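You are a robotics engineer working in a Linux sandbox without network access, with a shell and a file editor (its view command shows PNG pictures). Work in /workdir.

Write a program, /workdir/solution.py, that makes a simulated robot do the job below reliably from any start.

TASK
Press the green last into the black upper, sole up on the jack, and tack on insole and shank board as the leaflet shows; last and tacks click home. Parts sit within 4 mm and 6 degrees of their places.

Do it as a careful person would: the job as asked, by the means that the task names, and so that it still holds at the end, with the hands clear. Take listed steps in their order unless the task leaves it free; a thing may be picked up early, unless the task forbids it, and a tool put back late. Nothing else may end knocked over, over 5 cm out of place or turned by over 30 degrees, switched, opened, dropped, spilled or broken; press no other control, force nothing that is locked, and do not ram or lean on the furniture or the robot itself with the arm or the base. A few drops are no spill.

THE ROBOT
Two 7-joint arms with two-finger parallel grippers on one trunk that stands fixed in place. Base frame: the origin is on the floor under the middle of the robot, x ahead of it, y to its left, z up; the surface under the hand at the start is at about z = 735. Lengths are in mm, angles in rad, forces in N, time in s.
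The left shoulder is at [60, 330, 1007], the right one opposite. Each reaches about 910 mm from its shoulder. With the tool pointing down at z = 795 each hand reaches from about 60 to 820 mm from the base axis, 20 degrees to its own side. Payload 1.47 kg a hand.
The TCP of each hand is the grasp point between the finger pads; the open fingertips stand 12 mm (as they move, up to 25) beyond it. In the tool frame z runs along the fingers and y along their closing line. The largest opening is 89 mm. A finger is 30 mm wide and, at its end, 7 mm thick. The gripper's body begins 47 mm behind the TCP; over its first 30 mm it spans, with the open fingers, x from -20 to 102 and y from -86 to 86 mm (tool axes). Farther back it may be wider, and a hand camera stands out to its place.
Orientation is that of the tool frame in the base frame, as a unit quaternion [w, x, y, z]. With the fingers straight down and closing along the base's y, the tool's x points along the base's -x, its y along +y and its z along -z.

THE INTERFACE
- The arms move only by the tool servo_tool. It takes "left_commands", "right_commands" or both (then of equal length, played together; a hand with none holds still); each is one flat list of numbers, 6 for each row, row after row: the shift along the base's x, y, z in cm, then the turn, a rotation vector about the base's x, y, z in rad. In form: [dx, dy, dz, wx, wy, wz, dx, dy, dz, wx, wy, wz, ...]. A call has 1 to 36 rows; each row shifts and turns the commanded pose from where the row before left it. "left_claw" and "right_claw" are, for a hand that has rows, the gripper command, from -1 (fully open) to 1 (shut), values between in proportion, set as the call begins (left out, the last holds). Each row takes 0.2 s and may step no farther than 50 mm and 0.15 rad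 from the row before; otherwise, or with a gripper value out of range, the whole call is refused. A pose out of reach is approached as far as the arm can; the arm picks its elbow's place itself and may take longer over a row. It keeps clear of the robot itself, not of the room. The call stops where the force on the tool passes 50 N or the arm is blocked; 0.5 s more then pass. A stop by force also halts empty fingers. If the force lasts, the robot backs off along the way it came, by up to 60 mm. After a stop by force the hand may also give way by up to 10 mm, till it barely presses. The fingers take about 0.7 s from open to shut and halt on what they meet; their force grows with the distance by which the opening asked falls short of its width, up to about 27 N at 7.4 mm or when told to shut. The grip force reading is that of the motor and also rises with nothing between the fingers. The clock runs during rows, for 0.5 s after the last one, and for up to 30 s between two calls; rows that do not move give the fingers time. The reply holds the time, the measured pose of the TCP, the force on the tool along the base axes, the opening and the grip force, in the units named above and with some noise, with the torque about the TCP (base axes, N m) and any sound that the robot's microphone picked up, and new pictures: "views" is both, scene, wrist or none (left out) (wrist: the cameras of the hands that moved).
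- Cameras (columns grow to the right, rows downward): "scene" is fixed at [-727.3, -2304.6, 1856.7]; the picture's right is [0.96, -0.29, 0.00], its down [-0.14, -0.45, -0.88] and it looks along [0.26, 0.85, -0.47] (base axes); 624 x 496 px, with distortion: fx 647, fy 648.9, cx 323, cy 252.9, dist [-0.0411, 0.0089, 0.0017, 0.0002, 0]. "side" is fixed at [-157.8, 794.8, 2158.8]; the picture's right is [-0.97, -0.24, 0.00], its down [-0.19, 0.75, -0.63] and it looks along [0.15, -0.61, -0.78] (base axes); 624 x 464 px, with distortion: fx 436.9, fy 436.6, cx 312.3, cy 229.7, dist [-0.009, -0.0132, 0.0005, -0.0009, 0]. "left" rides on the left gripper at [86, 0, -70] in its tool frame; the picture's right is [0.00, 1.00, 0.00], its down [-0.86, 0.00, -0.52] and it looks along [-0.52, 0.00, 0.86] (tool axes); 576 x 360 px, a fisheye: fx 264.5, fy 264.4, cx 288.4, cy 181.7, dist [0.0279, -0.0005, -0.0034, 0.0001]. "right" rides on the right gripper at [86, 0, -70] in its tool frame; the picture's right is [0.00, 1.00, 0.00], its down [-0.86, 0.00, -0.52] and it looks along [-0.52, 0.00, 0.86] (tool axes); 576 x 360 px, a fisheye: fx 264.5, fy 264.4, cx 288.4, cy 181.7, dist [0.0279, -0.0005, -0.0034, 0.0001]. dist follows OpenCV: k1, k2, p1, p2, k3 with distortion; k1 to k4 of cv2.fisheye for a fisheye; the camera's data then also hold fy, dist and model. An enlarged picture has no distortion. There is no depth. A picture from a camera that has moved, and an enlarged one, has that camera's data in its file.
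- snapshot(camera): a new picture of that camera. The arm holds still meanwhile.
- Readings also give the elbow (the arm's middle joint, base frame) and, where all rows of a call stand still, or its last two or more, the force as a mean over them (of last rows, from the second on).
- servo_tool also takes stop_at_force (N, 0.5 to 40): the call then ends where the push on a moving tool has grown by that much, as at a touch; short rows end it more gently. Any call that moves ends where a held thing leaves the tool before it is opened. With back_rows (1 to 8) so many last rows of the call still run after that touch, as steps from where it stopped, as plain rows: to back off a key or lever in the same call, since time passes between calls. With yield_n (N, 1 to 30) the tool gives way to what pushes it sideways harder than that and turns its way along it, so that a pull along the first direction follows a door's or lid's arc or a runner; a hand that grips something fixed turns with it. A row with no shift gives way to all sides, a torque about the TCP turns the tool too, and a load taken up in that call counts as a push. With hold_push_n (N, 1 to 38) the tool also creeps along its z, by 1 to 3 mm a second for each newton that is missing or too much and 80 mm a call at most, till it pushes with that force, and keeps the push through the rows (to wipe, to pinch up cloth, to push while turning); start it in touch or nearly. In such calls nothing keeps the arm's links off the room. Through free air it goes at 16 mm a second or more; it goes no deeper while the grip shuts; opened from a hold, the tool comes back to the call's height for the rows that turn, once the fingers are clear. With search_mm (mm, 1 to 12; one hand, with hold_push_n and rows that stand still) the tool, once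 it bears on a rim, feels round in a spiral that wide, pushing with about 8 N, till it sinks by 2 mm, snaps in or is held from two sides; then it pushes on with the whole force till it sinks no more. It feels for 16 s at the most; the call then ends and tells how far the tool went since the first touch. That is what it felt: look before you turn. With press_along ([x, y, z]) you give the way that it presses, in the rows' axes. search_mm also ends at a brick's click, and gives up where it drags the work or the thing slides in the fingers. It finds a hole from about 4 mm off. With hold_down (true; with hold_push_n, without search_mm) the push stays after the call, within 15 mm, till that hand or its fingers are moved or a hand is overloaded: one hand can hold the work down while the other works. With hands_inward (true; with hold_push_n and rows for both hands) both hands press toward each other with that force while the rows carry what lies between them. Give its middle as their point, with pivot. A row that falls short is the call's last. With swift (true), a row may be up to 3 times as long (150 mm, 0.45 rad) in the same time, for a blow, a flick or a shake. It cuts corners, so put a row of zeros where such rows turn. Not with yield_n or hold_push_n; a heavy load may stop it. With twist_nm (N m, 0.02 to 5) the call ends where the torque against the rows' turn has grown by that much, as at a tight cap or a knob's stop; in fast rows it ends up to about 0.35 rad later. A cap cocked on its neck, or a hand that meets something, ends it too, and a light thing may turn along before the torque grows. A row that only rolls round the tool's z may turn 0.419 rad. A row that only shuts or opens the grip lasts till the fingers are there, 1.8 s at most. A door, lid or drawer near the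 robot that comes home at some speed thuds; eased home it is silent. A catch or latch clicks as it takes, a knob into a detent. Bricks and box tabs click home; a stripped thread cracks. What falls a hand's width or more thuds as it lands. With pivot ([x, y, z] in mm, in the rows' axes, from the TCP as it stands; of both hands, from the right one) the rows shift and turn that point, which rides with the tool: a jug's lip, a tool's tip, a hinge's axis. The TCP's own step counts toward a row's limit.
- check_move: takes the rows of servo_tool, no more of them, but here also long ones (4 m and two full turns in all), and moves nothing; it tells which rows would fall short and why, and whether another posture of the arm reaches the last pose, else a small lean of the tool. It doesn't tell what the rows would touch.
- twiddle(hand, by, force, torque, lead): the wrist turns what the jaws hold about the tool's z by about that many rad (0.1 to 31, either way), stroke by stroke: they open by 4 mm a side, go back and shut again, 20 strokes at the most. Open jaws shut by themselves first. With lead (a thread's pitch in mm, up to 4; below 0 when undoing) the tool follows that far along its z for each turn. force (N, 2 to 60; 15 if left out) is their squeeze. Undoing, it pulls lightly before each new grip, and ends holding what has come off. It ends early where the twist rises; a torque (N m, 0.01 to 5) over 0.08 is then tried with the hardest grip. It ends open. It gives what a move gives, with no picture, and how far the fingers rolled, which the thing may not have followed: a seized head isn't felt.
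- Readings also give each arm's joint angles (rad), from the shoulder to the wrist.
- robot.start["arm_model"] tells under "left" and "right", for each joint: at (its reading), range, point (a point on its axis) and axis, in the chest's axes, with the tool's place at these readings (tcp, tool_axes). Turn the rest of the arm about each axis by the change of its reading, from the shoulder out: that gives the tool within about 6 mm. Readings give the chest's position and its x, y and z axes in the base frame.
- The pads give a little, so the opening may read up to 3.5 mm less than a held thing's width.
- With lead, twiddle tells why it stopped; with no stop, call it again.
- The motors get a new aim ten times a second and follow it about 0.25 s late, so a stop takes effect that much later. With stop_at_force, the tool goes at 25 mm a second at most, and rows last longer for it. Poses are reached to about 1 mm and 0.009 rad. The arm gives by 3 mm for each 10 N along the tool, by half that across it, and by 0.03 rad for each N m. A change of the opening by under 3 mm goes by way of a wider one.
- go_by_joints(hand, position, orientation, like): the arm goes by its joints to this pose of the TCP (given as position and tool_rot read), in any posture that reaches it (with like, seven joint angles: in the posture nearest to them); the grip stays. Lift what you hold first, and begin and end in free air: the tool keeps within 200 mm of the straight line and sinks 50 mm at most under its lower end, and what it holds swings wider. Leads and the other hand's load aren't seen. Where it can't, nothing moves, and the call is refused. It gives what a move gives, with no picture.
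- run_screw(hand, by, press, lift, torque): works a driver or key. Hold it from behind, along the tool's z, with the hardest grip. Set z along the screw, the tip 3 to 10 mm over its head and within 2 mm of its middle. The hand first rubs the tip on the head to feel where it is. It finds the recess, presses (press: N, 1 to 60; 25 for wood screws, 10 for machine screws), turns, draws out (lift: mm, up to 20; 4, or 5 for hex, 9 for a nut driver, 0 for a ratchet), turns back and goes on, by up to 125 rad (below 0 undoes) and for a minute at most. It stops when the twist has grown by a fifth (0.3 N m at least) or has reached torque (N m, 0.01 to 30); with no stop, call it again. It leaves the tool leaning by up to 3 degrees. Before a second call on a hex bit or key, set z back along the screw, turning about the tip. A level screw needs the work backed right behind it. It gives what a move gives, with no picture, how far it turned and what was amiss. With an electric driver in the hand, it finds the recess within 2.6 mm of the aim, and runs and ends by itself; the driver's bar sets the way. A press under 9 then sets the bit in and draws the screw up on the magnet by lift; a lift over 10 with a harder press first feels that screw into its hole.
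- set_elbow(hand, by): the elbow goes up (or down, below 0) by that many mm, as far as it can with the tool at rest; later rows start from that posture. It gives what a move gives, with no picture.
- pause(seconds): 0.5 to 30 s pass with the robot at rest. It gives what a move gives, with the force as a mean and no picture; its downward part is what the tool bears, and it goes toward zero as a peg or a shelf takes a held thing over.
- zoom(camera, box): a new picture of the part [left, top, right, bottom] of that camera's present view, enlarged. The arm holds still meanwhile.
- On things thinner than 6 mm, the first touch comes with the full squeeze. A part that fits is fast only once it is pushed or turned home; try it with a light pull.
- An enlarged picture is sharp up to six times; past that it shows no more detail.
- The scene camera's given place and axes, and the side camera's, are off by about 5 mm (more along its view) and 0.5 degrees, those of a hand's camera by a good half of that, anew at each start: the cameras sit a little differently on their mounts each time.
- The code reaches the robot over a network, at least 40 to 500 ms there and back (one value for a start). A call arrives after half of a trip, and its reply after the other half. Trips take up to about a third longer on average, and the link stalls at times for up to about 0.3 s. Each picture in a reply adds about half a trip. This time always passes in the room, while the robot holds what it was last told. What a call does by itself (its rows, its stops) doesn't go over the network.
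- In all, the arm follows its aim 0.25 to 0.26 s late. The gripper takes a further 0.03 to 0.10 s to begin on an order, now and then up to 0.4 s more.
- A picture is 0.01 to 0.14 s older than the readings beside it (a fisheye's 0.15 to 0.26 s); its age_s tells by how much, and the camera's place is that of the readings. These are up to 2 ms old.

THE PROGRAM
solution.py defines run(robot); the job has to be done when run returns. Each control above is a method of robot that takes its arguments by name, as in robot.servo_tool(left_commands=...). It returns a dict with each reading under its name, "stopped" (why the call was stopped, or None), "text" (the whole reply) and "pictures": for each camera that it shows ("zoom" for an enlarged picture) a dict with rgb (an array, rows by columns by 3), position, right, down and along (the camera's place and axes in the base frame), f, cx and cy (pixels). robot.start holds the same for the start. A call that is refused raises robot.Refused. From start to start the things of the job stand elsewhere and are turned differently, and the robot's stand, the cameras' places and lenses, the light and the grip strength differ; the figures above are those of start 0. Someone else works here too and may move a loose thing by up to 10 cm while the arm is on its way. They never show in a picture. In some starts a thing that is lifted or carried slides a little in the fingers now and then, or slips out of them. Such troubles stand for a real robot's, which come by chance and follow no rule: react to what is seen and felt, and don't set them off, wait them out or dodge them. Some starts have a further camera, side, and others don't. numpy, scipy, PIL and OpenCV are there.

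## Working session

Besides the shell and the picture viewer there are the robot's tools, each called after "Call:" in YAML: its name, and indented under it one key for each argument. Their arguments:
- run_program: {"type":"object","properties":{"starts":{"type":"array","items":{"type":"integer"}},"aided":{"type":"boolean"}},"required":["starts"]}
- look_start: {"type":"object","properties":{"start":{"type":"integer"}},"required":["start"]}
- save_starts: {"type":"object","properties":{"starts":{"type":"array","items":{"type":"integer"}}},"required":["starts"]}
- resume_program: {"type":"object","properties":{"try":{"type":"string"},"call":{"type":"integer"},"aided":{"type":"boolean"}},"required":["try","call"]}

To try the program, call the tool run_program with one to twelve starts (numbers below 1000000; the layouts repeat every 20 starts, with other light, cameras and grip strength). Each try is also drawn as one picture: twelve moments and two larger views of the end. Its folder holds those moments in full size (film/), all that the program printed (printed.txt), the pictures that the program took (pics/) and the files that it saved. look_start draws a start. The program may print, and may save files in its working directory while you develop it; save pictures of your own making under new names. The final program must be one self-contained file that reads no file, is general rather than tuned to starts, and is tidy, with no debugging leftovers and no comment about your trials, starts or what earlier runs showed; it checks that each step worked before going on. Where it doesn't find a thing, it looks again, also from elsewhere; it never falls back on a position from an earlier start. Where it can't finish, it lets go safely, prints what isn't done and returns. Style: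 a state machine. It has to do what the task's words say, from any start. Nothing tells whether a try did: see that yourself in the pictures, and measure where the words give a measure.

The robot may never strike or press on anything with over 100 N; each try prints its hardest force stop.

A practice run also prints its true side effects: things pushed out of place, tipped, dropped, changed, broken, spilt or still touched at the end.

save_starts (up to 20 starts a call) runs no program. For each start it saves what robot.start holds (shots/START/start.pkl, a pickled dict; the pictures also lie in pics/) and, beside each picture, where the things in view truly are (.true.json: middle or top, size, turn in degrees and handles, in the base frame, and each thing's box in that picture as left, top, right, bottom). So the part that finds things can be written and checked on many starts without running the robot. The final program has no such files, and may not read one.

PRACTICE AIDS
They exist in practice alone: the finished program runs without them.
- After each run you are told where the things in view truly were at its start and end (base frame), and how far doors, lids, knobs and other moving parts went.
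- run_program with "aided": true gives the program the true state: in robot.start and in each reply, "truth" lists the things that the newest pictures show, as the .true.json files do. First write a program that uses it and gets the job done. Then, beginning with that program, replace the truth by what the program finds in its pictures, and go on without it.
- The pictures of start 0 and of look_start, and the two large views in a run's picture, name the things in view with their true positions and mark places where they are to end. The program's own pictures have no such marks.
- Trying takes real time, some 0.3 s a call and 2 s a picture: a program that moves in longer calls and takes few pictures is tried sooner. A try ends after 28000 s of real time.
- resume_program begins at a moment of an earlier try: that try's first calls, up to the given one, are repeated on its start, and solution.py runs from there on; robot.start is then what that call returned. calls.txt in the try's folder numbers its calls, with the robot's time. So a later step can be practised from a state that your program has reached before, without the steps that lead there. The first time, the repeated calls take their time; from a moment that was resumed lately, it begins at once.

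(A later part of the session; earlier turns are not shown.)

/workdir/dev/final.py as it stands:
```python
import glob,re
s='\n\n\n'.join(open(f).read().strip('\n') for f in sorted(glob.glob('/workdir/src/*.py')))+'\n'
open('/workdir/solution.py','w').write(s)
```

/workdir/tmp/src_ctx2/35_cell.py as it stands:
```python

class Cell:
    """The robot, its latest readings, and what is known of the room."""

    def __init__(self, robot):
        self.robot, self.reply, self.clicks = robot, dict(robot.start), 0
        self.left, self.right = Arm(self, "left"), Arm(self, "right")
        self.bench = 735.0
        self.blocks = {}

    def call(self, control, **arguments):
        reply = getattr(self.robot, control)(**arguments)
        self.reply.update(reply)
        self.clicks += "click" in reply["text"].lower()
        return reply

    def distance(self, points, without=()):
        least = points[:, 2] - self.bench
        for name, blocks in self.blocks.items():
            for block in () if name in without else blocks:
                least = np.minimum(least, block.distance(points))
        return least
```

```bash
cd /workdir && sed -n 430,822p src/40_job.py
```

```text
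    def pick_sheet(self):
        """Takes the sheet by its edges with a light squeeze, the fingertips a little below it."""
        sheet, arm = self.part, self.worker
        arm.other.park()
        pose = self.find_sheet(sheet, arm)
        if self.room_at_sheet(pose) < 1:
            self.seen[sheet] = pose
            return State.SLIDE_SHEET
        tool = pose @ sheet.grip
        arm.claw(sheet.width + 16)
        arm.travel(tool.shifted(60 * Z))
        if arm.feel(tool.shifted(14 * Z), 5, step=15):
            raise Trouble(f"the hand met something on its way to the {sheet.name}")
        if find_hole(arm.picture(pose.p, 22), pose.p, 3) is None:
            raise Trouble(f"the {sheet.name} has been moved")
        if not arm.feel(tool, 2, step=3):
            arm.trim(tool)
        elif arm.pose.p[2] > tool.p[2] + 4:
            raise Trouble(f"the fingers met something on their way to the {sheet.name}")
        arm.take(sheet, pose, sheet.width - 5)
        arm.rise(30, step=10)
        arm.rise(max(40, self.seat.p[2] + 60 - arm.pose.p[2] + tip_reach(arm.gap)), step=30)
        return State.LAY_SHEET

    def slide_sheet(self):
        """Draws a sheet that has fallen too close to the jack back along the rails, with shut fingers resting on it."""
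        sheet, arm, pose = self.part, self.worker, self.seen[self.part]
        middle = pose @ sheet.points.mean(0)
        away = np.sign(middle[1] - self.jack.p[1]) * Y
        shifts = [by * away for by in range(15, 70, 5) if self.room_at_sheet(pose.shifted(by * away)) > 14]
        tips = (Pose(middle + 10 * away, turn(X, -lean * away[1])) for lean in (0, 12, 24))
        tools = [tool for tool in (tip @ Pose(tip_reach(0) * Z, DOWNWARD) for tip in tips)
                 if self.room_for(tool, 0, middle[2]) > 8]
        if not shifts or not tools:
            raise Trouble(f"the fingers cannot get at the {sheet.name}")
        arm.claw(0)
        arm.travel(tools[0] @ Pose(-60 * Z))
        if arm.feel(tools[0] @ Pose(-15 * Z), 5, step=15) or not arm.feel(tools[0] @ Pose(5 * Z), 2, step=2):
            raise Trouble(f"the fingers did not come down on the {sheet.name}")
        if (arm.pose @ arm.skin(1))[:, 2].min() < BENCH + PLATE:
            raise Trouble(f"the {sheet.name} lies below the rails")
        arm.play(arm.line(arm.pose.shifted(shifts[0]), step=4), hold_push_n=2)
        arm.glide(arm.pose @ Pose(-80 * Z), step=20)
        arm.claw(OPEN)
        self.seen[sheet] = pose.shifted(shifts[0])
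        self.troubles[sheet] += 1
        return State.PICK_SHEET if self.troubles[sheet] < PATIENCE else State.GIVE_UP

    def lay_sheet(self):
        """Brings the sheet's holes over those of the last and lets go, the fingertips just clear of the shoe."""
        sheet, arm, goal = self.part, self.holder, self.seat @ self.part.on_seat
        held = arm.grip.held
        arm.carry(goal.shifted(45 * Z) @ held.inv)
        arm.other.aim(goal @ [-10, 0, 0], 260, arm.other.beside(55))
        arm.glide(goal.shifted(16 * Z) @ held.inv, step=15)
        for leeway in (12, 3, 3, 3):
            pose = arm.pose @ held
            sightings = sight_holes([arm.other.picture(pose @ [-10, 0, 0], 105)], pose, sheet.holes, leeway)
            for hole in sheet.holes[:2]:
                sightings += sight_holes([arm.picture(pose @ hole, 16 + leeway)], pose, [hole], leeway)
            pose = fit_holes(sightings, pose, 3, rise=2, tilt=2)
            if pose is None:
                raise Trouble(f"the {sheet.name} cannot be made out in the hand")
            held = arm.pose.inv @ pose
            if leeway < 12 and np.linalg.norm((pose @ sheet.holes - goal @ sheet.holes)[:, :2], axis=1).max() < 0.7:
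                break
            arm.trim(goal.shifted(4 * Z) @ held.inv)
        arm.release(arm.gap + 3)
        arm.claw(arm.gap + 9)
        arm.rise(60)
        arm.claw(OPEN)
        return State.CHECK_SHEET

    def check_sheet(self):
        sheet, goal = self.part, self.seat @ self.part.on_seat
        self.press_home(self.seat)
        pose = self.measure_holes(sheet.holes, goal)
        if pose is None:
            raise Trouble(f"the holes of the {sheet.name} do not show where they should")
        miss = np.linalg.norm((pose @ sheet.holes - goal @ sheet.holes)[:, :2], axis=1).max()
        if miss > 2.5:
            self.seen[sheet] = pose
            raise Trouble(f"the {sheet.name} lies {miss:.1f} mm off")
        return self.finished()

    # -- tacks

    def driven(self, spot):
        heads = [self.seat @ tack.hole + HEAD / 2 * Z for tack in TACKS if tack not in self.todo]
        return any(np.linalg.norm(head - spot) < 11 for head in heads)

    def by_jack(self, spots, margin=0):
        return self.blocks["plate"][0].distance(np.atleast_2d(spots)) < 40 + margin

    def loose_heads(self):
        """The spots that may be loose tacks; while the jack is being cleared, only those close to it."""
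        return [p for p in self.heads if not self.driven(p) and (self.part is not STRAYS or self.by_jack(p))]

    def measure_tack(self, arm, spot, plan):
        """The pose of a loose tack from the present view and from its least screened sides; or None."""
        def screened(azimuth):
            return plan.screen(azimuth) + plan.screen(azimuth + 180) / 2 + abs(azimuth - 120 * arm.side) / 1000

        views = [arm.picture(spot, 42)]
        for azimuth in sorted(range(-180, 180, 45), key=screened)[:5]:
            if arm.aim(spot, 230, [(30, azimuth)]):
                views.append(arm.picture(spot, 48))
                for earlier in views[:-1]:
                    tack = fit_tack([earlier, views[-1]], spot, 22)
                    if tack is not None and not self.driven(tack @ SPOOL.middle):
                        return tack
        return None

    def find_tack(self):
        """Looks closely at one spot: first from above, which also shows what stands round the tack."""
        if not self.views:
            self.look_round()
        if not self.loose_heads():
            if self.part is STRAYS:
                return self.finished()
            raise Trouble("no loose tack is in sight")
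        spot = self.loose_heads()[0]
        self.heads = [p for p in self.heads if p is not spot]
        self.blocks.pop("relief", None)
        for arm in self.cell.nearer(spot):
            arm.other.park()
            arm.claw(OPEN)
            if arm.aim(spot, 230, ABOVE):
                break
        else:
            return State.FIND_TACK
        wide = arm.picture(spot, 135)
        head = find_head(wide, spot, 70)
        if head is None:
            return State.FIND_TACK
        spot = wide.on_plane(head[0], spot)
        if angle(wide.pose.p - spot, Z) > 8 and arm.aim(spot, 230, ABOVE):
            wide = arm.picture(spot, 135)
        plan = Plan([wide], np.r_[spot[:2], BENCH], 130, 0.6)
        tack = self.measure_tack(arm, spot, plan)
        if tack is None:
            return State.FIND_TACK
        floor = (tack @ SPOOL.middle)[2] - FLANGE
        if floor < BENCH + 4:
            floor, self.blocks["relief"] = BENCH, plan.relief(wide, tack, on_mat=True)
        elif self.blocks["plate"][0].distance(tack.p[None])[0] < 10:
            floor = BENCH + PLATE if floor < BENCH + 30 else floor
        elif floor < BENCH + 30 and not stands(tack):
            self.blocks["relief"] = plan.relief(wide, tack, on_mat=False)
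        self.tack = tack, floor
        return State.PICK_TACK

    def room_for(self, tool, opening, floor=BENCH, without=()):
        """How far the hand stays from everything but the floor under its fingertips."""
        points = tool @ hand_points(int(opening))
        without += tuple(name for name, over in (("bench", -9), ("plate", 9), ("shoe", 99)) if floor > BENCH + over)
        room = self.cell.distance(points[points[:, 2] < floor + 26], without).min()
        return room if room < 1 else self.cell.distance(points, without).min()

    def choose_way(self, tack, floor):
        """The best grip for which there is room, with the arm for it and its posture over the tack; or None.

        After troubles the choice is a little random, so that the same one is not made over and over.
        """
        def cost(way):
            chance = np.random.rand() * self.troubles[self.part] / 3
            return way.cost - 10 * (way.ready and self.part is not STRAYS) + chance

        best = np.inf, None
        onward = [self.jack @ SEAT_ON_JACK @ Pose(self.part.hole + 35 * Z, DOWNWARD)] if stands(tack) else []
        for least, way in sorted(((cost(way), way) for way in tack_ways(tack, floor)), key=first):
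            if least >= best[0]:
                break
            room = self.room_for(way.tool, way.opening, floor)
            room = room if room < 1.2 else min(room, self.room_for(way.tool, way.width, floor) + 0.5, 4)
            if room >= 1.2 and least + 4 - room < best[0]:
                found = self.hover(way.tool, *onward) or self.hover(way.tool)
                best = (least + 4 - room, (way, *found)) if found else best
        return best[1]

    def hover(self, *tools):
        """An arm that can be at these poses and above them, with its posture over the first; or None."""
        for arm in self.cell.nearer(tools[0].p):
            postures = [arm.posture(tool.shifted(70 * Z)) for tool in tools]
            if all(joints is not None and arm.follow([tool], joints) for tool, joints in zip(tools, postures)):
                return arm, postures[0]
        return None

    def pick_tack(self):
        """Takes the tack so that it can be driven or, failing that, so that it can be laid somewhere better."""
        tack, floor = self.tack
        choice, middle = self.choose_way(tack, floor), tack @ SPOOL.middle
        if choice is None:
            raise Trouble("the fingers cannot get at the tack")
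        way, arm, joints = choice
        arm.other.park()
        arm.claw(way.opening)
        arm.travel(way.tool.shifted(70 * Z), joints)
        arm.glide(way.tool.shifted(26 * Z), step=15)
        arm.trim(way.tool.shifted(26 * Z))
        sight = np.linspace(middle, arm.pose @ CAMERA.p, 40)[3:]
        if self.cell.distance(sight, ["bench", "shoe"]).min() > 1 and not find_head(arm.picture(middle, 25), middle, 6):
            raise Trouble("the tack has been moved")
        self.blocks.pop("relief", None)
        if stands(tack):
            arm.feel(way.tool, 2, step=3)
        elif arm.feel(way.tool.shifted(-2.5 * Z), 2, step=3):
            arm.rise(0.5 + tip_reach(way.width) - tip_reach(way.opening))
        if arm.pose.p[2] > way.tool.p[2] + 4.5:
            raise Trouble("the fingers met something on their way to the tack")
        arm.take(self.part, tack, 0)
        if way.ready:
            arm.grip.held.p[1] = 0
        arm.rise(30, step=10)
        self.heads = [p for p in self.heads if np.linalg.norm((p - middle)[:2]) > 14]
        if self.part is STRAYS or not way.ready:
            return State.MOVE_TACK
        arm.rise(90)
        return State.DRIVE_TACK

    def bare_spots(self, near):
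        """Places on the mat for a tack, best first: roomy, back from the edges, in easy reach and near to a point."""
        room = ndimage.distance_transform_edt(self.plan.mat) * self.plan.grain
        spots, room = self.plan.points[room > 22] + FLANGE * Z, room[room > 22]
        room = np.minimum(room, self.cell.distance(spots, ["bench"]) - 10)
        room = np.minimum(room, cdist(spots, self.heads + [near]).min(1) - 15)
        far = np.maximum(np.abs(np.linalg.norm(spots[:, :2], axis=1) - 540) - 180, 0)
        inset = np.minimum(self.plan.inset(spots), 80)
        worth = np.minimum(room, 42) + inset / 4 - np.linalg.norm(spots - near, axis=1) / 30 - far / 6
        worth[(room < 22) | self.by_jack(spots, 8)] = -np.inf
        while np.isfinite(worth).any():
            spot = spots[worth.argmax()]
            worth[np.linalg.norm(spots - spot, axis=1) < 25] = -np.inf
            yield spot

    def move_tack(self):
        """Lays the tack on a bare part of the bench, turned so that it can be taken ready for driving."""
        arm = self.holder
        held, source = arm.grip.held, arm.grip.source
        for spot, yaw in itertools.product(itertools.islice(self.bare_spots(source.p), 60), (180, 135, 225, 90, 270)):
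            tack = tack_pose(spot, turn(Z, yaw) @ X)
            R = turn(Z, yaw - heading(source.R[:, 0])) @ (source @ held.inv).R
            tool = Pose(np.r_[(tack.p - R @ held.p)[:2], BENCH - (arm.skin(1) @ R[2]).min()], R)
            again = next(tack_ways(tack, BENCH)).tool
            if (min(self.room_for(tool, arm.gap + 14), self.room_for(again, 26, without=(UPPER, LAST))) > 8
                    and arm.posture(tool) is not None and arm.reaches(tool.shifted(50 * Z), 10) is not None
                    and self.hover(again)):
                break
        else:
            raise Trouble("there is no bare place for the tack")
        arm.carry_low(tool.shifted(50 * Z))
        arm.glide(tool.shifted(20 * Z), step=20)
        arm.set_down(tool.shifted(-3 * Z), arm.gap + 14)
        self.heads.insert(0, spot)
        self.troubles[self.part] += 0.5
        return State.FIND_TACK if self.troubles[self.part] < PATIENCE else State.GIVE_UP

    def drive_tack(self):
        """Brings the pin over its hole, as both cameras see them, and pushes the tack home."""
        arm, expected = self.holder, self.seat @ self.part.hole
        held, hole, aim = arm.grip.held, expected, expected
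        upright = held.R[2, 0] > 0.7

        def over(spot, height):
            return Pose(spot + height * Z - R @ (held @ (PIN * X)), R)

        arm.other.park()
        for azimuth in arm.side * (np.array([0, 20, -20, 40, -40]) + (20 if upright else 90)):
            R = pin_down(held, azimuth)
            joints = arm.reaches(over(hole, 50), 12)
            if joints is not None and arm.follow([over(hole, -PIN)], joints):
                break
        else:
            raise Trouble("the hand cannot get over the hole")
        arm.carry(over(hole, 50), joints)
        sides = [sorted((azimuth + by, azimuth - by), key=lambda a: np.cos(np.radians(a))) for by in (115, 135, 90, 60)]
        arm.glide(over(hole, 18), step=15)
        if not arm.other.aim(hole + 10 * Z, 210, [(tilt, a) for tilt in (60, 50) for pair in sides for a in pair]):
            raise Trouble("the other camera cannot get a view of the hole")
        arm.feel(over(hole, 7), 2, step=3)
        for _ in range(5):
            views = [arm.picture(hole + 12 * Z, 24), arm.other.picture(hole + 12 * Z, 26)]
            held = fit_held_tack(views, arm.pose, held)
            pixels = {view: find_hole(view, hole, 4.5) for view in views}
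            views = [view for view in views if pixels[view] is not None]
            if held is None or not views:
                raise Trouble("the pin or its hole cannot be made out")
            hole = triangulate(views, map(pixels.get, views), hole)
            aim = hole + np.clip((expected - hole) / 2, -0.8, 0.8) * [1, 1, 0]
            askew = angle(arm.pose.R @ held.R[:, 0], -Z)
            if askew > 20:
                raise Trouble("the tack has turned in the fingers")
            if askew < 6 and np.linalg.norm((arm.pose @ held @ (PIN * X) - aim)[:2]) < 0.7:
                break
            R = R if askew < 6 else pin_down(held, azimuth)
            arm.trim(over(aim, 6))
        self.sink(arm, arm.pose.shifted((over(aim, -PIN).p[2] - arm.pose.p[2]) * Z), heading(expected - hole))
        self.seat = self.seat.shifted((arm.pose @ held @ (PIN * X) - expected) * [1, 1, 0])
        arm.release(28)
        arm.glide(arm.pose @ Pose(-45 * Z), step=15)
        arm.rise(50)
        self.blocks[self.part] = [Block(Pose(hole), (-7, 7), (-7, 7), (0, 18))]
        return State.PRESS_TACK

    def sink(self, arm, home, toward):
        """Pushes the tack down to its home. Where the pin is stopped it feels for the hole round about."""
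        ring = [turn(Z, toward + by) @ X * 1.7 for by in (0, 60, -60, 120, -120, 180)]
        for shift in ring + [0 * X]:
            arm.feel(arm.pose.shifted((home.p[2] - 2 - arm.pose.p[2]) * Z), 4, step=2.5)
            short = arm.pose.p[2] - home.p[2]
            if short < 5:
                return arm.press(arm.pose.shifted(-(short + 7) * Z), self.latches)
            arm.rise(3)
            arm.trim(home.shifted(shift + (short + 3) * Z))
        raise Trouble("the pin does not find its hole")

    def misplaced(self, tacks):
        """Those of these tacks whose heads are not seen sitting on their sheet."""
        arm = self.worker
        arm.other.park()
        views = arm.look(self.seat @ [-10, 0, 10], 115, 240, ABOVE, arm.beside(45))
        arm.park()

        def sits(middle):
            heads = [find_head(view, middle, 14) for view in views]
            if len(views) < 2 or not all(heads):
                return False
            return np.linalg.norm(triangulate(views, map(first, heads), middle) - middle) < 5

        return [tack for tack in tacks if not sits(self.seat @ tack.hole + HEAD / 2 * Z)]

    def press_tack(self):
        """A tack that has clicked is home. One that has not is pressed on its head and then looked at."""
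        self.press_home(self.seat)
        if self.cell.clicks < self.latches and self.misplaced([self.part]):
            del self.blocks[self.part]
            raise Trouble(f"the {self.part.name} has not gone home")
        return self.finished()

    # -- the end

    def inspect(self):
        """Sees that the tacks' heads sit on their sheets, and takes the hands away."""
        self.press_home(self.seat)
        misplaced = self.misplaced(TACKS)
        if misplaced and self.cell.clicks < self.latches:
            self.todo = misplaced
            raise Trouble("a tack has come out")
        seated = len(TACKS) - len(misplaced)
        print(f"{self.cell.clicks} of {self.latches} clicks heard, {seated} tacks seen in their places")
        return State.DONE

    def recover(self):
        """Draws the hands back. A hand that still holds its part tries again; otherwise the part is looked for anew."""
        self.troubles[self.part] += 1
        self.blocks.pop("relief", None)
        if self.troubles[self.part] > PATIENCE or self.cell.reply["time_s"] > LATEST:
            return State.GIVE_UP
        for arm in self.cell.arms:
            if not arm.grip or not arm.holds():
                arm.withdraw()
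        arm = self.holder
        if arm is None:
            self.views, self.seen = [], {}
            return State.CHECK_JACK if isinstance(self.part, Shoe) else State.NEXT
        with contextlib.suppress(Trouble):
            arm.rise(40)
        arm.other.park()
        if isinstance(self.part, Shoe):
            return self.with_shoe(arm)
        return State.LAY_SHEET if isinstance(self.part, Sheet) else State.MOVE_TACK

    def give_up(self):
        """Says what is left, puts down what is held and takes the hands away."""
        print("not done:", ", ".join(part.name for part in self.todo) or "the last look")
        for arm in self.cell.arms:
            if arm.grip:
                R = frame(arm.pose.R[:, 0], -Z) if arm.pose.R[2, 2] < -0.5 else DOWNWARD
                level = BENCH - (arm.skin(1) @ R[2]).min()
                spots = itertools.chain([arm.grip.source.p], self.bare_spots(arm.pose.p))
                tools = (Pose([x, y, level], R) for x, y, _ in spots)
                with contextlib.suppress(Trouble, StopIteration):
                    tool = next(tool for tool in tools if arm.reaches(tool.shifted(45 * Z), 15) is not None)
                    arm.travel(tool.shifted(120 * Z))
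                    arm.set_down(tool.shifted(-5 * Z), OPEN)
                arm.release(OPEN)
            with contextlib.suppress(Trouble):
                arm.park()
        return State.DONE


def run(robot):
    Job(robot).run()
```

```bash
cd /workdir && cat dev/dbg.py dev/build.sh src/35_cell.py; awk '{print $4}' runs/041_start316/calls.txt | sort | uniq -c; ls runs/041_start316/pics | head; ls runs/041_start316/pics | wc -l
```

```text
# ---- development only
import os as _os, pickle as _pk, traceback as _tb, time as _tm
np.set_printoptions(precision=1,suppress=True,linewidth=200)
import builtins as _b
def _log(*a):
    with open('log.txt','a') as f: _b.print(*a,file=f)
def print(*a):
    _log('>>',*a)
    if not str(a[0]).startswith('done:'): _b.print('[%d]'%_n[0],*a)
_n=[0]; _truth={}; _tag=['']; _job=[None]
_call=Cell.call; _wall={}; _t0=_tm.time()
def _logged(self,control,**a):
    _n[0]+=1
    t0=_tm.time(); s0=self.reply['time_s']
    try: r=_call(self,control,**a); _w=_wall.setdefault(control,[0,0,0]); _w[0]+=1; _w[1]+=_tm.time()-t0; _w[2]+=self.reply['time_s']-s0
    except Trouble as e: _n[0]-=1; _log('   [%d]'%_n[0],str(e)[:200],*([np.round(getattr(self,a['hand']).joints,2).tolist(),np.round(a['like'],2).tolist()] if 'like' in a else [])); raise
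    if r.get('truth') is not None and r.get('pictures'):
        seen={}
        for t in r['truth']: seen.setdefault(t['name'],[]).append(t)
        _truth.update(seen)
    snd=[l for l in r['text'].split('\n') if l.startswith('heard')]
    st=r['stopped'] or ''
    if 'as much as was asked' in st: st='touch %s'%[h.pose.p for h in self.arms if h.name+'_commands' in a][0]
    if st or snd: _log('   [%d]'%_n[0],st[:120],*snd)
    return r
Cell.call=_logged
_pic=Arm.picture
def _saved(self,*a,**k):
    v=_pic(self,*a,**k); v.n=_n[0]; v.tag=_tag[0]; v.arm=self.name
    v.tools={h.name:(h.pose.p,h.pose.R,h.gap) for h in(self,self.other)}; v.truth=dict(_truth)
    d=dict(v.__dict__); d['tones']=None; d['given']=(v.given.p,v.given.R); d['pose']=(v.pose.p,v.pose.R); d['rgb']=cv2.imencode('.png',v.rgb)[1]
    _pk.dump(d,open('v%04d.pkl'%_n[0],'wb')); return v
Arm.picture=_saved
def ps(P): return 'None' if P is None else '%s r%s'%(P.p.round(1),np.degrees(rotvec(P.R)).round(1))
def psu(P): return '%s r%s'%(P.p.round(1),np.degrees(rotvec(P.R@DOWNWARD)).round(1))
def tr(*names):
    for n in names:
        for t in _truth.get(n,[]): _log('   truth',n,t['centre'],t['yaw'],t['tilt'])
_NAMES={'upper':'moulded upper','last':'tack-holed last','insole':'punched insole','shank board':'shank board'}
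def _spy(name,fmt):
    f=globals()[name]
    def g(*a,**k):
        r=f(*a,**k); s=fmt(r,*a)
        if s: _log('   [%d] %s'%(_n[0],name),s)
        return r
    globals()[name]=g
_spy('fit_shape',lambda r,s,*a: None if s is SPOOL else '%.2f mid %s %s'%(r[0],r[1]@s.middle,(ps if r[1].R[2,2]>-.5 else psu)(r[1])))
_spy('fit_holes',lambda r,s,*a: 'n%d %s miss %s'%(len(s),ps(r),r and np.abs(hole_misses(s,r)).reshape(-1,2).max(1)))
_spy('fit_mount',lambda r,s,*a: 'n%s %s miss %.2f'%([len(x) for x in s],ps(r[0]),r[1]))
_spy('fit_tack',lambda r,*a: 'None' if r is None else 'head %s az %.0f el %.0f'%(r@SPOOL.middle,heading(r.R[:,0]),np.degrees(np.arcsin(r.R[2,0]))))
_spy('fit_held_tack',lambda r,v,t,*a: 'None' if r is None else 'tip %s in tool %s askew %.1f'%(t@r@(PIN*X),r@(PIN*X),angle(t.R@r.R[:,0],-Z)))
_spy('triangulate',lambda r,*a: str(r) if _tag[0]=='DRIVE_TACK' else None)
_take=Arm.take
def _took(self,*a):
    try: _take(self,*a)
    finally: _log('   [%d] take'%_n[0],self.name,self.pose.p,'gap %.1f asked %.1f'%(self.gap,self.asked))
Arm.take=_took
_carry=Arm.carry
def _carried(self,*a):
    n=_n[0]; _carry(self,*a)
    if _tag[0] in('DRIVE_TACK','MOVE_TACK','TURN_SHOE','SEAT_SHOE'): _log('   [%d] carried in %d calls'%(_n[0],_n[0]-n),np.round(self.joints,1).tolist(),'room %.0f'%self.clearance(self.joints))
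Arm.carry=_carried
def _enc(o):
    if isinstance(o,(Pose,Block,Prism,Plan,View)): return ('obj',type(o).__name__,{k:_enc(v) for k,v in o.__dict__.items() if k!='tones'})
    if isinstance(o,(Shoe,Sheet,Tack)): return ('part',o.name)
    if isinstance(o,Arm): return ('arm',o.name)
    if isinstance(o,Grip): return ('grip',[_enc(x) for x in o])
    if isinstance(o,dict): return ('dict',[(_enc(k),_enc(v)) for k,v in o.items()])
    if isinstance(o,(list,tuple)): return ('list',[_enc(x) for x in o])
    return ('raw',o)
def _dec(e,job):
    if e[0]=='obj':
        C=globals()[e[1]]; o=C.__new__(C); o.__dict__.update({k:_dec(v,job) for k,v in e[2].items()}); o.tones=None; return o
    if e[0]=='part': return [p for p in(STRAYS,UPPER,LAST,INSOLE,SHANK,*TACKS) if p.name==e[1]][0]
    if e[0]=='arm': return getattr(job,e[1])
    if e[0]=='grip': return Grip(*[_dec(x,job) for x in e[1]])
    if e[0]=='dict': return {_dec(k,job):_dec(v,job) for k,v in e[1]}
    if e[0]=='list': return [_dec(x,job) for x in e[1]]
    return e[1]
def _wrap(name):
    f=getattr(Job,name.lower())
    def g(self):
        _tag[0]=name; _job[0]=self
        if name!='NEXT': _log('%d t%.0f %s'%(_n[0],self.cell.reply['time_s'],name),self.part.name if self.part else '')
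        if name!='NEXT' and _n[0] and not _os.path.exists('s%04d.bin'%_n[0]):
            st={k:getattr(self,k) for k in('todo','uncalibrated','rounds','heads','seen','jack','seat','tack')}
            st['blocks']={k:v for k,v in self.blocks.items() if k not in('jack','plate')}
            st['arms']=[(a.mount,a.grip,a.asked) for a in self.cell.arms]; st['mats']=[a.mat for a in self.cell.arms]; st['state']=name; st['heard']=self.cell.clicks; st['readings']=[(a.joints,a.pose,a.gap) for a in self.cell.arms]
            st['mat']=None if self.plan is None else np.packbits(self.plan.mat)
            import zlib; open('s%04d.bin'%_n[0],'wb').write(zlib.compress(_pk.dumps(_enc(st))))
        try: return f(self)
        except Trouble: raise
        except Exception: _log(_tb.format_exc()[-900:]); raise
        finally:
            if name.startswith(('CHECK','PRESS_LAST','PICK_S','SEAT','TURN')) and self.part: tr(*[_NAMES[p.name] for p in(UPPER,LAST,INSOLE,SHANK) if p.name==_was[0]])
            _was[0]=self.part.name if self.part else ''
    setattr(Job,name.lower(),g)
_was=['']
for _s in State:
    if _s is not State.DONE: _wrap(_s.name)
def resume(robot,blob,n,state=None,stop=None):
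    import zlib,base64
    job=Job(robot); st=_dec(_pk.loads(zlib.decompress(base64.b64decode(blob))),job); _n[0]=n
    for k in('todo','uncalibrated','rounds','heads','seen','jack','seat','tack'): setattr(job,k,st[k])
    job.blocks.update(st['blocks']); job.blocks.update(jack_blocks(job.jack)); job.cell.still=False; job.cell.clicks=st.get('heard',0)
    for a,(m,g,k) in zip(job.cell.arms,st['arms']): a.mount,a.grip,a.asked=m,g,k
    for a,m in zip(job.cell.arms,st.get('mats',[np.array([5,-.16,-.1])]*2)): a.mat=m
    P=Plan.__new__(Plan); P.middle=np.array([560,0,BENCH]); P.grain=4.; P.points=level_grid(P.middle,620,4.); P.mat=np.unpackbits(st['mat'])[:311*311].reshape(311,311)>0
    job.plan=P
    if isinstance(job.part,Tack): job.views=[None]
    first_state=getattr(job,(state or st['state']).lower()); job.survey=first_state
    if stop: setattr(job,stop.lower(),lambda:State.DONE)
    job.run()
_run=Job.run
def _timed(self):
    try: _run(self)
    finally: open('timing.txt','w').write('start %s wall %.0f cpu %.0f %s'%(_tm.strftime('%H:%M:%S',_tm.gmtime(_t0)),_tm.time()-_t0,_tm.process_time(),{k:np.round(v).tolist() for k,v in _wall.items()}))
Job.run=_timed
_travel=Arm.travel
def _travelled(self,goal,joints=None):
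    q=self.posture(goal) if joints is None else joints
    if q is not None and self.clearance(q)<6: _log('   [%d] tight goal %.0f'%(_n[0],self.clearance(q)),_tag[0])
    _travel(self,goal,joints)
Arm.travel=_travelled
#!/bin/bash
# build.sh [final | RUN CALL [STATE [STOP]]]
cd /workdir
if [ "$1" = final ]; then python dev/final.py
else cat src/*.py dev/dbg.py > solution.py
  if [ -n "$1" ]; then python - "$@" <<'P' >> solution.py
import sys,glob,base64
a=sys.argv[1:]+['','']; f=glob.glob('/workdir/runs/%s/s%04d.bin'%(a[0],int(a[1])))[0]
print('def run(robot): resume(robot,%r,%d,%r,%r)'%(base64.b64encode(open(f,'rb').read()).decode(),int(a[1]),a[2] or None,a[3] or None))
P
  fi
fi
python -c "exec(open('/workdir/solution.py').read())" && wc -l solution.py


class Cell:
    """The robot, its latest readings, what is known of the room, and how many things have clicked home and stayed."""

    def __init__(self, robot):
        self.robot, self.reply = robot, dict(robot.start)
        self.clicks, self.still = 0, True
        self.left, self.right = Arm(self, "left"), Arm(self, "right")
        self.arms = self.left, self.right
        self.blocks = {"mast": [Block(Pose(), (-145, -85), (-30, 30), (0, 1600))]}

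    def call(self, control, **arguments):
        try:
            reply = getattr(self.robot, control)(**arguments)
        except self.robot.Refused as refusal:
            raise Refusal(f"{control} was refused: {refusal}") from refusal
        self.reply.update(reply)
        self.still = control in ("pause", "zoom", "snapshot")
        sounds = " ".join(line for line in reply["text"].splitlines() if line.startswith("heard"))
        self.clicks += sounds.count("snap") + sounds.count("click") - sounds.count("pop")
        return reply

    def distance(self, points, without=()):
        blocks = [block for name, group in self.blocks.items() if name not in without for block in group]
        return np.min([block.distance(points) for block in blocks], axis=0)

    def nearer(self, point):
        """Both arms, the one on the point's side first."""
        return self.arms if point[1] > 60 else self.arms[::-1]
    152 go_by_joints
    122 pause
    186 servo_tool
    146 zoom
000_left.json
000_left.png
000_right.json
000_right.png
000_scene.json
000_scene.png
000_side.json
000_side.png
006_zoom.json
006_zoom.png
300
```

View /workdir/runs/041_start316/film.png

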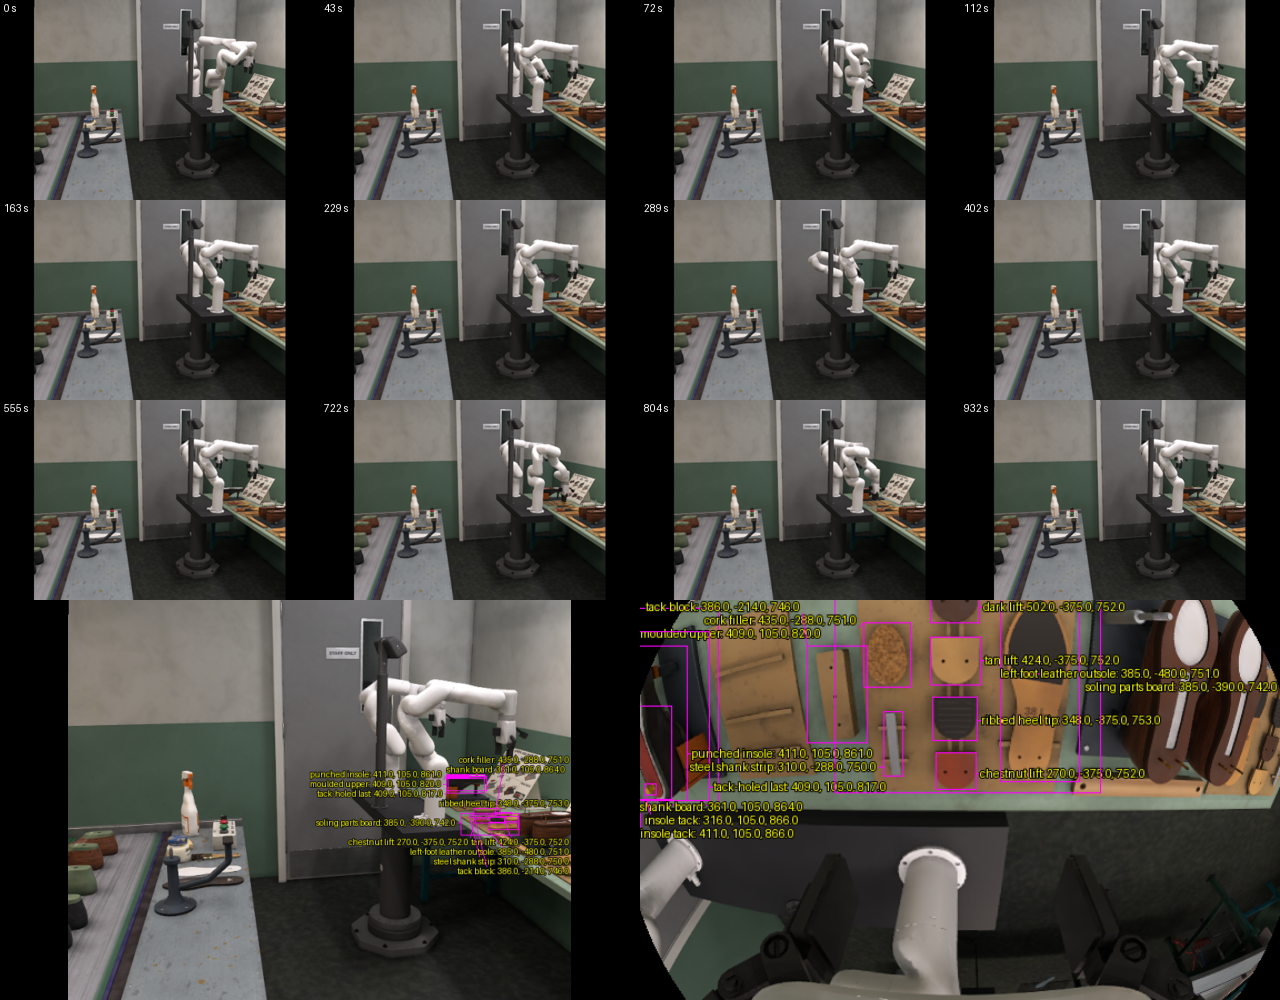

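```bash
cd /workdir && dev/build.sh
```

```text
2351 solution.py
```

Call:
run_program:
  starts: [316,336,356,321,325,326]
  aided: true

```text
start 316: the program ran to its end; ended at 700 s after 459 calls; force stops 0; side effects: none; picture: runs/042_start316/film.png
truly, at the start (base frame, mm): moulded upper middle [424.0, 250.0, 773.0], turned 1.0 degrees; punched insole middle [393.0, -25.0, 750.0], turned 0.0 degrees; shank board middle [339.0, -115.0, 750.0], turned 0.0 degrees; tack-holed last middle [386.0, 362.0, 777.0], turned 1.0 degrees; insole tack middle [337.0, -187.0, 741.0], turned 91.0 degrees; insole tack middle [385.0, -213.0, 757.0], turned 91.0 degrees; insole tack middle [514.0, -200.0, 741.0], turned -70.0 degrees; cork filler middle [435.0, -288.0, 751.0], turned 0.0 degrees; tack block middle [385.0, -213.0, 746.0], turned -89.0 degrees; steel shank strip middle [310.0, -288.0, 750.0], turned 0.0 degrees; tan lift middle [424.0, -375.0, 752.0], turned 0.0 degrees; ribbed heel tip middle [348.0, -375.0, 753.0], turned -90.0 degrees; dark lift middle [502.0, -375.0, 752.0], turned 0.0 degrees; soling parts board middle [385.0, -390.0, 742.0], turned -90.0 degrees; chestnut lift middle [270.0, -375.0, 752.0], turned 0.0 degrees; insole rest middle [393.0, -60.0, 742.0], turned -90.0 degrees
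truly, at the end (base frame, mm): moulded upper middle [408.0, 107.0, 820.0], turned 1.0 degrees; punched insole middle [409.0, 107.0, 861.0], turned 1.0 degrees; shank board middle [359.0, 106.0, 864.0], turned 1.0 degrees; tack-holed last middle [408.0, 107.0, 817.0], turned 1.0 degrees; insole tack middle [485.0, 108.0, 863.0], turned -168.0 degrees; insole tack middle [315.0, 106.0, 866.0], turned 71.0 degrees; insole tack middle [410.0, 107.0, 866.0], turned 3.0 degrees; ribbed heel tip middle [348.0, -375.0, 753.0], turned -90.0 degrees; tan lift middle [424.0, -375.0, 752.0], turned 0.0 degrees; chestnut lift middle [270.0, -375.0, 752.0], turned 0.0 degrees; soling parts board middle [385.0, -390.0, 742.0], turned -90.0 degrees; left-foot leather outsole middle [385.0, -480.0, 751.0], turned 0.0 degrees; steel shank strip middle [310.0, -288.0, 750.0], turned 0.0 degrees; cork filler middle [435.0, -288.0, 751.0], turned 0.0 degrees; dark lift middle [502.0, -375.0, 752.0], turned 0.0 degrees; tack block middle [385.0, -214.0, 746.0], turned -89.0 degrees
[459] 4 of 4 clicks heard, 3 tacks seen in their places

start 336: the program ran to its end; ended at 808 s after 458 calls; force stops 0; side effects: none; picture: runs/042_start336/film.png
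truly, at the start (base frame, mm): moulded upper middle [424.0, 250.0, 773.0], turned 1.0 degrees; punched insole middle [393.0, -25.0, 750.0], turned 0.0 degrees; shank board middle [339.0, -115.0, 750.0], turned 0.0 degrees; tack-holed last middle [386.0, 362.0, 777.0], turned 1.0 degrees; insole tack middle [337.0, -187.0, 741.0], turned 91.0 degrees; insole tack middle [385.0, -213.0, 757.0], turned 91.0 degrees; insole tack middle [514.0, -200.0, 741.0], turned -70.0 degrees; tack block middle [385.0, -213.0, 746.0], turned -89.0 degrees; cork filler middle [435.0, -288.0, 751.0], turned 0.0 degrees; steel shank strip middle [310.0, -288.0, 750.0], turned 0.0 degrees; tan lift middle [424.0, -375.0, 752.0], turned 0.0 degrees; ribbed heel tip middle [348.0, -375.0, 753.0], turned -90.0 degrees; dark lift middle [502.0, -375.0, 752.0], turned 0.0 degrees; soling parts board middle [385.0, -390.0, 742.0], turned -90.0 degrees; insole rest middle [393.0, -60.0, 742.0], turned -90.0 degrees; chestnut lift middle [270.0, -375.0, 752.0], turned 0.0 degrees
truly, at the end (base frame, mm): moulded upper middle [410.0, 106.0, 821.0], turned 0.0 degrees; punched insole middle [411.0, 106.0, 861.0], turned 0.0 degrees; shank board middle [361.0, 107.0, 865.0], turned 0.0 degrees; tack-holed last middle [410.0, 105.0, 817.0], turned 0.0 degrees; insole tack middle [486.0, 106.0, 863.0], turned -174.0 degrees; insole tack middle [316.0, 107.0, 866.0], turned 71.0 degrees; insole tack middle [411.0, 107.0, 866.0], turned 1.0 degrees; ribbed heel tip middle [348.0, -375.0, 753.0], turned -90.0 degrees; tan lift middle [424.0, -375.0, 752.0], turned 0.0 degrees; chestnut lift middle [270.0, -375.0, 752.0], turned 0.0 degrees; soling parts board middle [385.0, -390.0, 742.0],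 turned -90.0 degrees; left-foot leather outsole middle [385.0, -480.0, 751.0], turned 0.0 degrees; steel shank strip middle [310.0, -288.0, 750.0], turned 0.0 degrees; cork filler middle [435.0, -288.0, 751.0], turned 0.0 degrees; dark lift middle [502.0, -375.0, 752.0], turned 0.0 degrees; tack block middle [386.0, -213.0, 746.0], turned -89.0 degrees
[458] 4 of 4 clicks heard, 3 tacks seen in their places

start 356: the program ran to its end; ended at 796 s after 496 calls; force stops 0; side effects: none; picture: runs/042_start356/film.png
truly, at the start (base frame, mm): moulded upper middle [424.0, 250.0, 773.0], turned 1.0 degrees; punched insole middle [393.0, -25.0, 750.0], turned 0.0 degrees; shank board middle [339.0, -115.0, 750.0], turned 0.0 degrees; tack-holed last middle [386.0, 362.0, 777.0], turned 1.0 degrees; insole tack middle [337.0, -187.0, 741.0], turned 91.0 degrees; insole tack middle [385.0, -213.0, 757.0], turned 91.0 degrees; insole tack middle [514.0, -200.0, 741.0], turned -70.0 degrees; cork filler middle [435.0, -288.0, 751.0], turned 0.0 degrees; tack block middle [385.0, -213.0, 746.0], turned -89.0 degrees; steel shank strip middle [310.0, -288.0, 750.0], turned 0.0 degrees; ribbed heel tip middle [348.0, -375.0, 753.0], turned -90.0 degrees; tan lift middle [424.0, -375.0, 752.0], turned 0.0 degrees; soling parts board middle [385.0, -390.0, 742.0], turned -90.0 degrees; dark lift middle [502.0, -375.0, 752.0], turned 0.0 degrees; chestnut lift middle [270.0, -375.0, 752.0], turned 0.0 degrees; insole rest middle [393.0, -60.0, 742.0], turned -90.0 degrees
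truly, at the end (base frame, mm): moulded upper middle [410.0, 106.0, 821.0], turned 1.0 degrees; punched insole middle [412.0, 106.0, 861.0], turned 0.0 degrees; shank board middle [362.0, 106.0, 864.0], turned 0.0 degrees; tack-holed last middle [410.0, 106.0, 817.0], turned 0.0 degrees; insole tack middle [316.0, 106.0, 866.0], turned -172.0 degrees; insole tack middle [411.0, 106.0, 866.0], turned 71.0 degrees; insole tack middle [486.0, 106.0, 863.0], turned 2.0 degrees; ribbed heel tip middle [348.0, -375.0, 753.0], turned -90.0 degrees; tan lift middle [424.0, -375.0, 752.0], turned 0.0 degrees; chestnut lift middle [270.0, -375.0, 752.0], turned 0.0 degrees; soling parts board middle [385.0, -390.0, 742.0], turned -90.0 degrees; left-foot leather outsole middle [385.0, -480.0, 751.0], turned 0.0 degrees; steel shank strip middle [310.0, -288.0, 750.0], turned 0.0 degrees; cork filler middle [435.0, -288.0, 751.0], turned 0.0 degrees; dark lift middle [502.0, -375.0, 752.0], turned 0.0 degrees; tack block middle [385.0, -213.0, 746.0], turned -89.0 degrees
[135] PICK_SHOE: the last has been moved
[490] 4 of 4 clicks heard, 3 tacks seen in their places

start 321: the program ran to its end; ended at 850 s after 458 calls; force stops 0; side effects: none; picture: runs/042_start321/film.png
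truly, at the start (base frame, mm): moulded upper middle [517.0, 186.0, 773.0], turned -1.0 degrees; punched insole middle [534.0, -76.0, 750.0], turned 0.0 degrees; shank board middle [479.0, -165.0, 750.0], turned 0.0 degrees; tack-holed last middle [523.0, 304.0, 777.0], turned 1.0 degrees; insole tack middle [478.0, -221.0, 741.0], turned 97.0 degrees; insole tack middle [536.0, -217.0, 741.0], turned 73.0 degrees; insole tack middle [664.0, -244.0, 741.0], turned 124.0 degrees; steel shank strip middle [460.0, -338.0, 750.0], turned 0.0 degrees; chestnut lift middle [420.0, -425.0, 752.0], turned 0.0 degrees; tack block middle [530.0, -250.0, 746.0], turned -90.0 degrees; ribbed heel tip middle [498.0, -425.0, 753.0], turned -90.0 degrees; cork filler middle [585.0, -338.0, 751.0], turned 0.0 degrees; insole rest middle [534.0, -110.0, 742.0], turned -90.0 degrees; soling parts board middle [535.0, -440.0, 742.0], turned -90.0 degrees; tan lift middle [574.0, -425.0, 752.0], turned 0.0 degrees; left-foot leather outsole middle [535.0, -529.0, 751.0], turned 0.0 degrees
truly, at the end (base frame, mm): moulded upper middle [558.0, 55.0, 820.0], turned 0.0 degrees; punched insole middle [559.0, 55.0, 861.0], turned -1.0 degrees; shank board middle [510.0, 56.0, 864.0], turned 0.0 degrees; tack-holed last middle [558.0, 55.0, 817.0], turned 0.0 degrees; insole tack middle [560.0, 55.0, 866.0], turned 150.0 degrees; insole tack middle [465.0, 56.0, 866.0], turned 172.0 degrees; insole tack middle [635.0, 55.0, 863.0], turned 179.0 degrees; chestnut lift middle [420.0, -425.0, 752.0], turned 0.0 degrees; steel shank strip middle [460.0, -338.0, 750.0], turned 0.0 degrees; ribbed heel tip middle [498.0, -425.0, 753.0], turned -90.0 degrees; soling parts board middle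 [535.0, -440.0, 742.0], turned -90.0 degrees; tan lift middle [574.0, -425.0, 752.0], turned 0.0 degrees; tack block middle [530.0, -250.0, 746.0], turned -90.0 degrees; cork filler middle [585.0, -338.0, 751.0], turned 0.0 degrees; left-foot leather outsole middle [535.0, -529.0, 751.0], turned 0.0 degrees; dark lift middle [652.0, -425.0, 752.0], turned 0.0 degrees
[452] 4 of 4 clicks heard, 3 tacks seen in their places

start 325: the program ran to its end; ended at 1060 s after 675 calls; force stops 0; side effects: none; picture: runs/042_start325/film.png
truly, at the start (base frame, mm): moulded upper middle [498.0, 289.0, 773.0], turned 4.0 degrees; punched insole middle [500.0, 20.0, 750.0], turned 0.0 degrees; shank board middle [445.0, -70.0, 750.0], turned 0.0 degrees; tack-holed last middle [451.0, 416.0, 777.0], turned -2.0 degrees; insole tack middle [331.0, 73.0, 741.0], turned -45.0 degrees; insole tack middle [460.0, -149.0, 757.0], turned 92.0 degrees; insole tack middle [557.0, 91.0, 745.0], turned -40.0 degrees; tack block middle [460.0, -149.0, 746.0], turned -88.0 degrees; steel shank strip middle [410.0, -238.0, 750.0], turned 0.0 degrees; insole rest middle [500.0, -15.0, 742.0], turned -90.0 degrees; cork filler middle [535.0, -238.0, 751.0], turned 0.0 degrees; chestnut lift middle [370.0, -325.0, 752.0], turned 0.0 degrees; ribbed heel tip middle [448.0, -325.0, 753.0], turned -90.0 degrees; tan lift middle [524.0, -325.0, 752.0], turned 0.0 degrees
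truly, at the end (base frame, mm): moulded upper middle [509.0, 156.0, 820.0], turned 0.0 degrees; punched insole middle [510.0, 154.0, 861.0], turned 0.0 degrees; shank board middle [460.0, 156.0, 864.0], turned 0.0 degrees; tack-holed last middle [509.0, 155.0, 817.0], turned 0.0 degrees; insole tack middle [415.0, 156.0, 866.0], turned 12.0 degrees; insole tack middle [585.0, 155.0, 863.0], turned -176.0 degrees; insole tack middle [510.0, 156.0, 866.0], turned -135.0 degrees; chestnut lift middle [370.0, -325.0, 752.0], turned 0.0 degrees; ribbed heel tip middle [448.0, -325.0, 753.0], turned -90.0 degrees; left-foot leather outsole middle [485.0, -430.0, 751.0], turned 0.0 degrees; steel shank strip middle [410.0, -238.0, 750.0], turned 0.0 degrees; soling parts board middle [485.0, -340.0, 742.0], turned -90.0 degrees; tan lift middle [524.0, -325.0, 752.0], turned 0.0 degrees; cork filler middle [535.0, -238.0, 751.0], turned 0.0 degrees; dark lift middle [602.0, -325.0, 752.0], turned 0.0 degrees; tack block middle [460.0, -148.0, 746.0], turned -88.0 degrees
[225] LAY_SHEET: the right arm was stopped on its way (stopped in row 8 (right hand): the held thing left the tool; the commanded pose is now the measured one)
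[458] DRIVE_TACK: the pin does not find its hole
[576] DRIVE_TACK: the pin or its hole cannot be made out
[610] DRIVE_TACK: the right arm was stopped on its way (stopped in row 30 (right hand): the held thing left the tool; the commanded pose is now the measured one)
[675] 4 of 4 clicks heard, 3 tacks seen in their places

start 326: the program ran to its end; ended at 804 s after 426 calls; force stops 0; side effects: none; picture: runs/042_start326/film.png
truly, at the start (base frame, mm): moulded upper middle [403.0, 249.0, 773.0], turned 2.0 degrees; punched insole middle [400.0, -30.0, 750.0], turned 0.0 degrees; shank board middle [345.0, -120.0, 750.0], turned 0.0 degrees; tack-holed last middle [458.0, 370.0, 777.0], turned -2.0 degrees; insole tack middle [257.0, -195.0, 741.0], turned -49.0 degrees; insole tack middle [380.0, -200.0, 757.0], turned 90.0 degrees; insole tack middle [426.0, 47.0, 747.0], turned 10.0 degrees; tack block middle [380.0, -200.0, 746.0], turned -90.0 degrees; insole rest middle [400.0, -65.0, 742.0], turned -90.0 degrees; cork filler middle [435.0, -288.0, 751.0], turned 0.0 degrees; steel shank strip middle [310.0, -288.0, 750.0], turned 0.0 degrees; tan lift middle [424.0, -375.0, 752.0], turned 0.0 degrees; dark lift middle [502.0, -375.0, 752.0], turned 0.0 degrees; ribbed heel tip middle [348.0, -375.0, 753.0], turned -90.0 degrees; lasting leaflet middle [720.0, 25.0, 868.0], turned -92.0 degrees; soling parts board middle [385.0, -390.0, 742.0], turned -90.0 degrees
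truly, at the end (base frame, mm): moulded upper middle [409.0, 105.0, 820.0], turned 0.0 degrees; punched insole middle [410.0, 105.0, 861.0], turned 0.0 degrees; shank board middle [360.0, 106.0, 864.0], turned 0.0 degrees; tack-holed last middle [409.0, 105.0, 817.0], turned 0.0 degrees; insole tack middle [485.0, 106.0, 863.0], turned -26.0 degrees; insole tack middle [315.0, 105.0, 866.0], turned 70.0 degrees; insole tack middle [410.0, 105.0, 866.0], turned -154.0 degrees; ribbed heel tip middle [348.0, -375.0, 753.0], turned -90.0 degrees; tan lift middle [424.0, -375.0, 752.0], turned 0.0 degrees; chestnut lift middle [270.0, -375.0, 752.0], turned 0.0 degrees; soling parts board middle [385.0, -390.0, 742.0], turned -90.0 degrees; left-foot leather outsole middle [385.0, -480.0, 751.0], turned 0.0 degrees; steel shank strip middle [310.0, -288.0, 750.0], turned 0.0 degrees; cork filler middle [435.0, -288.0, 751.0], turned 0.0 degrees; dark lift middle [502.0, -375.0, 752.0], turned 0.0 degrees; tack block middle [380.0, -200.0, 746.0], turned -90.0 degrees
[426] 4 of 4 clicks heard, 3 tacks seen in their places
```

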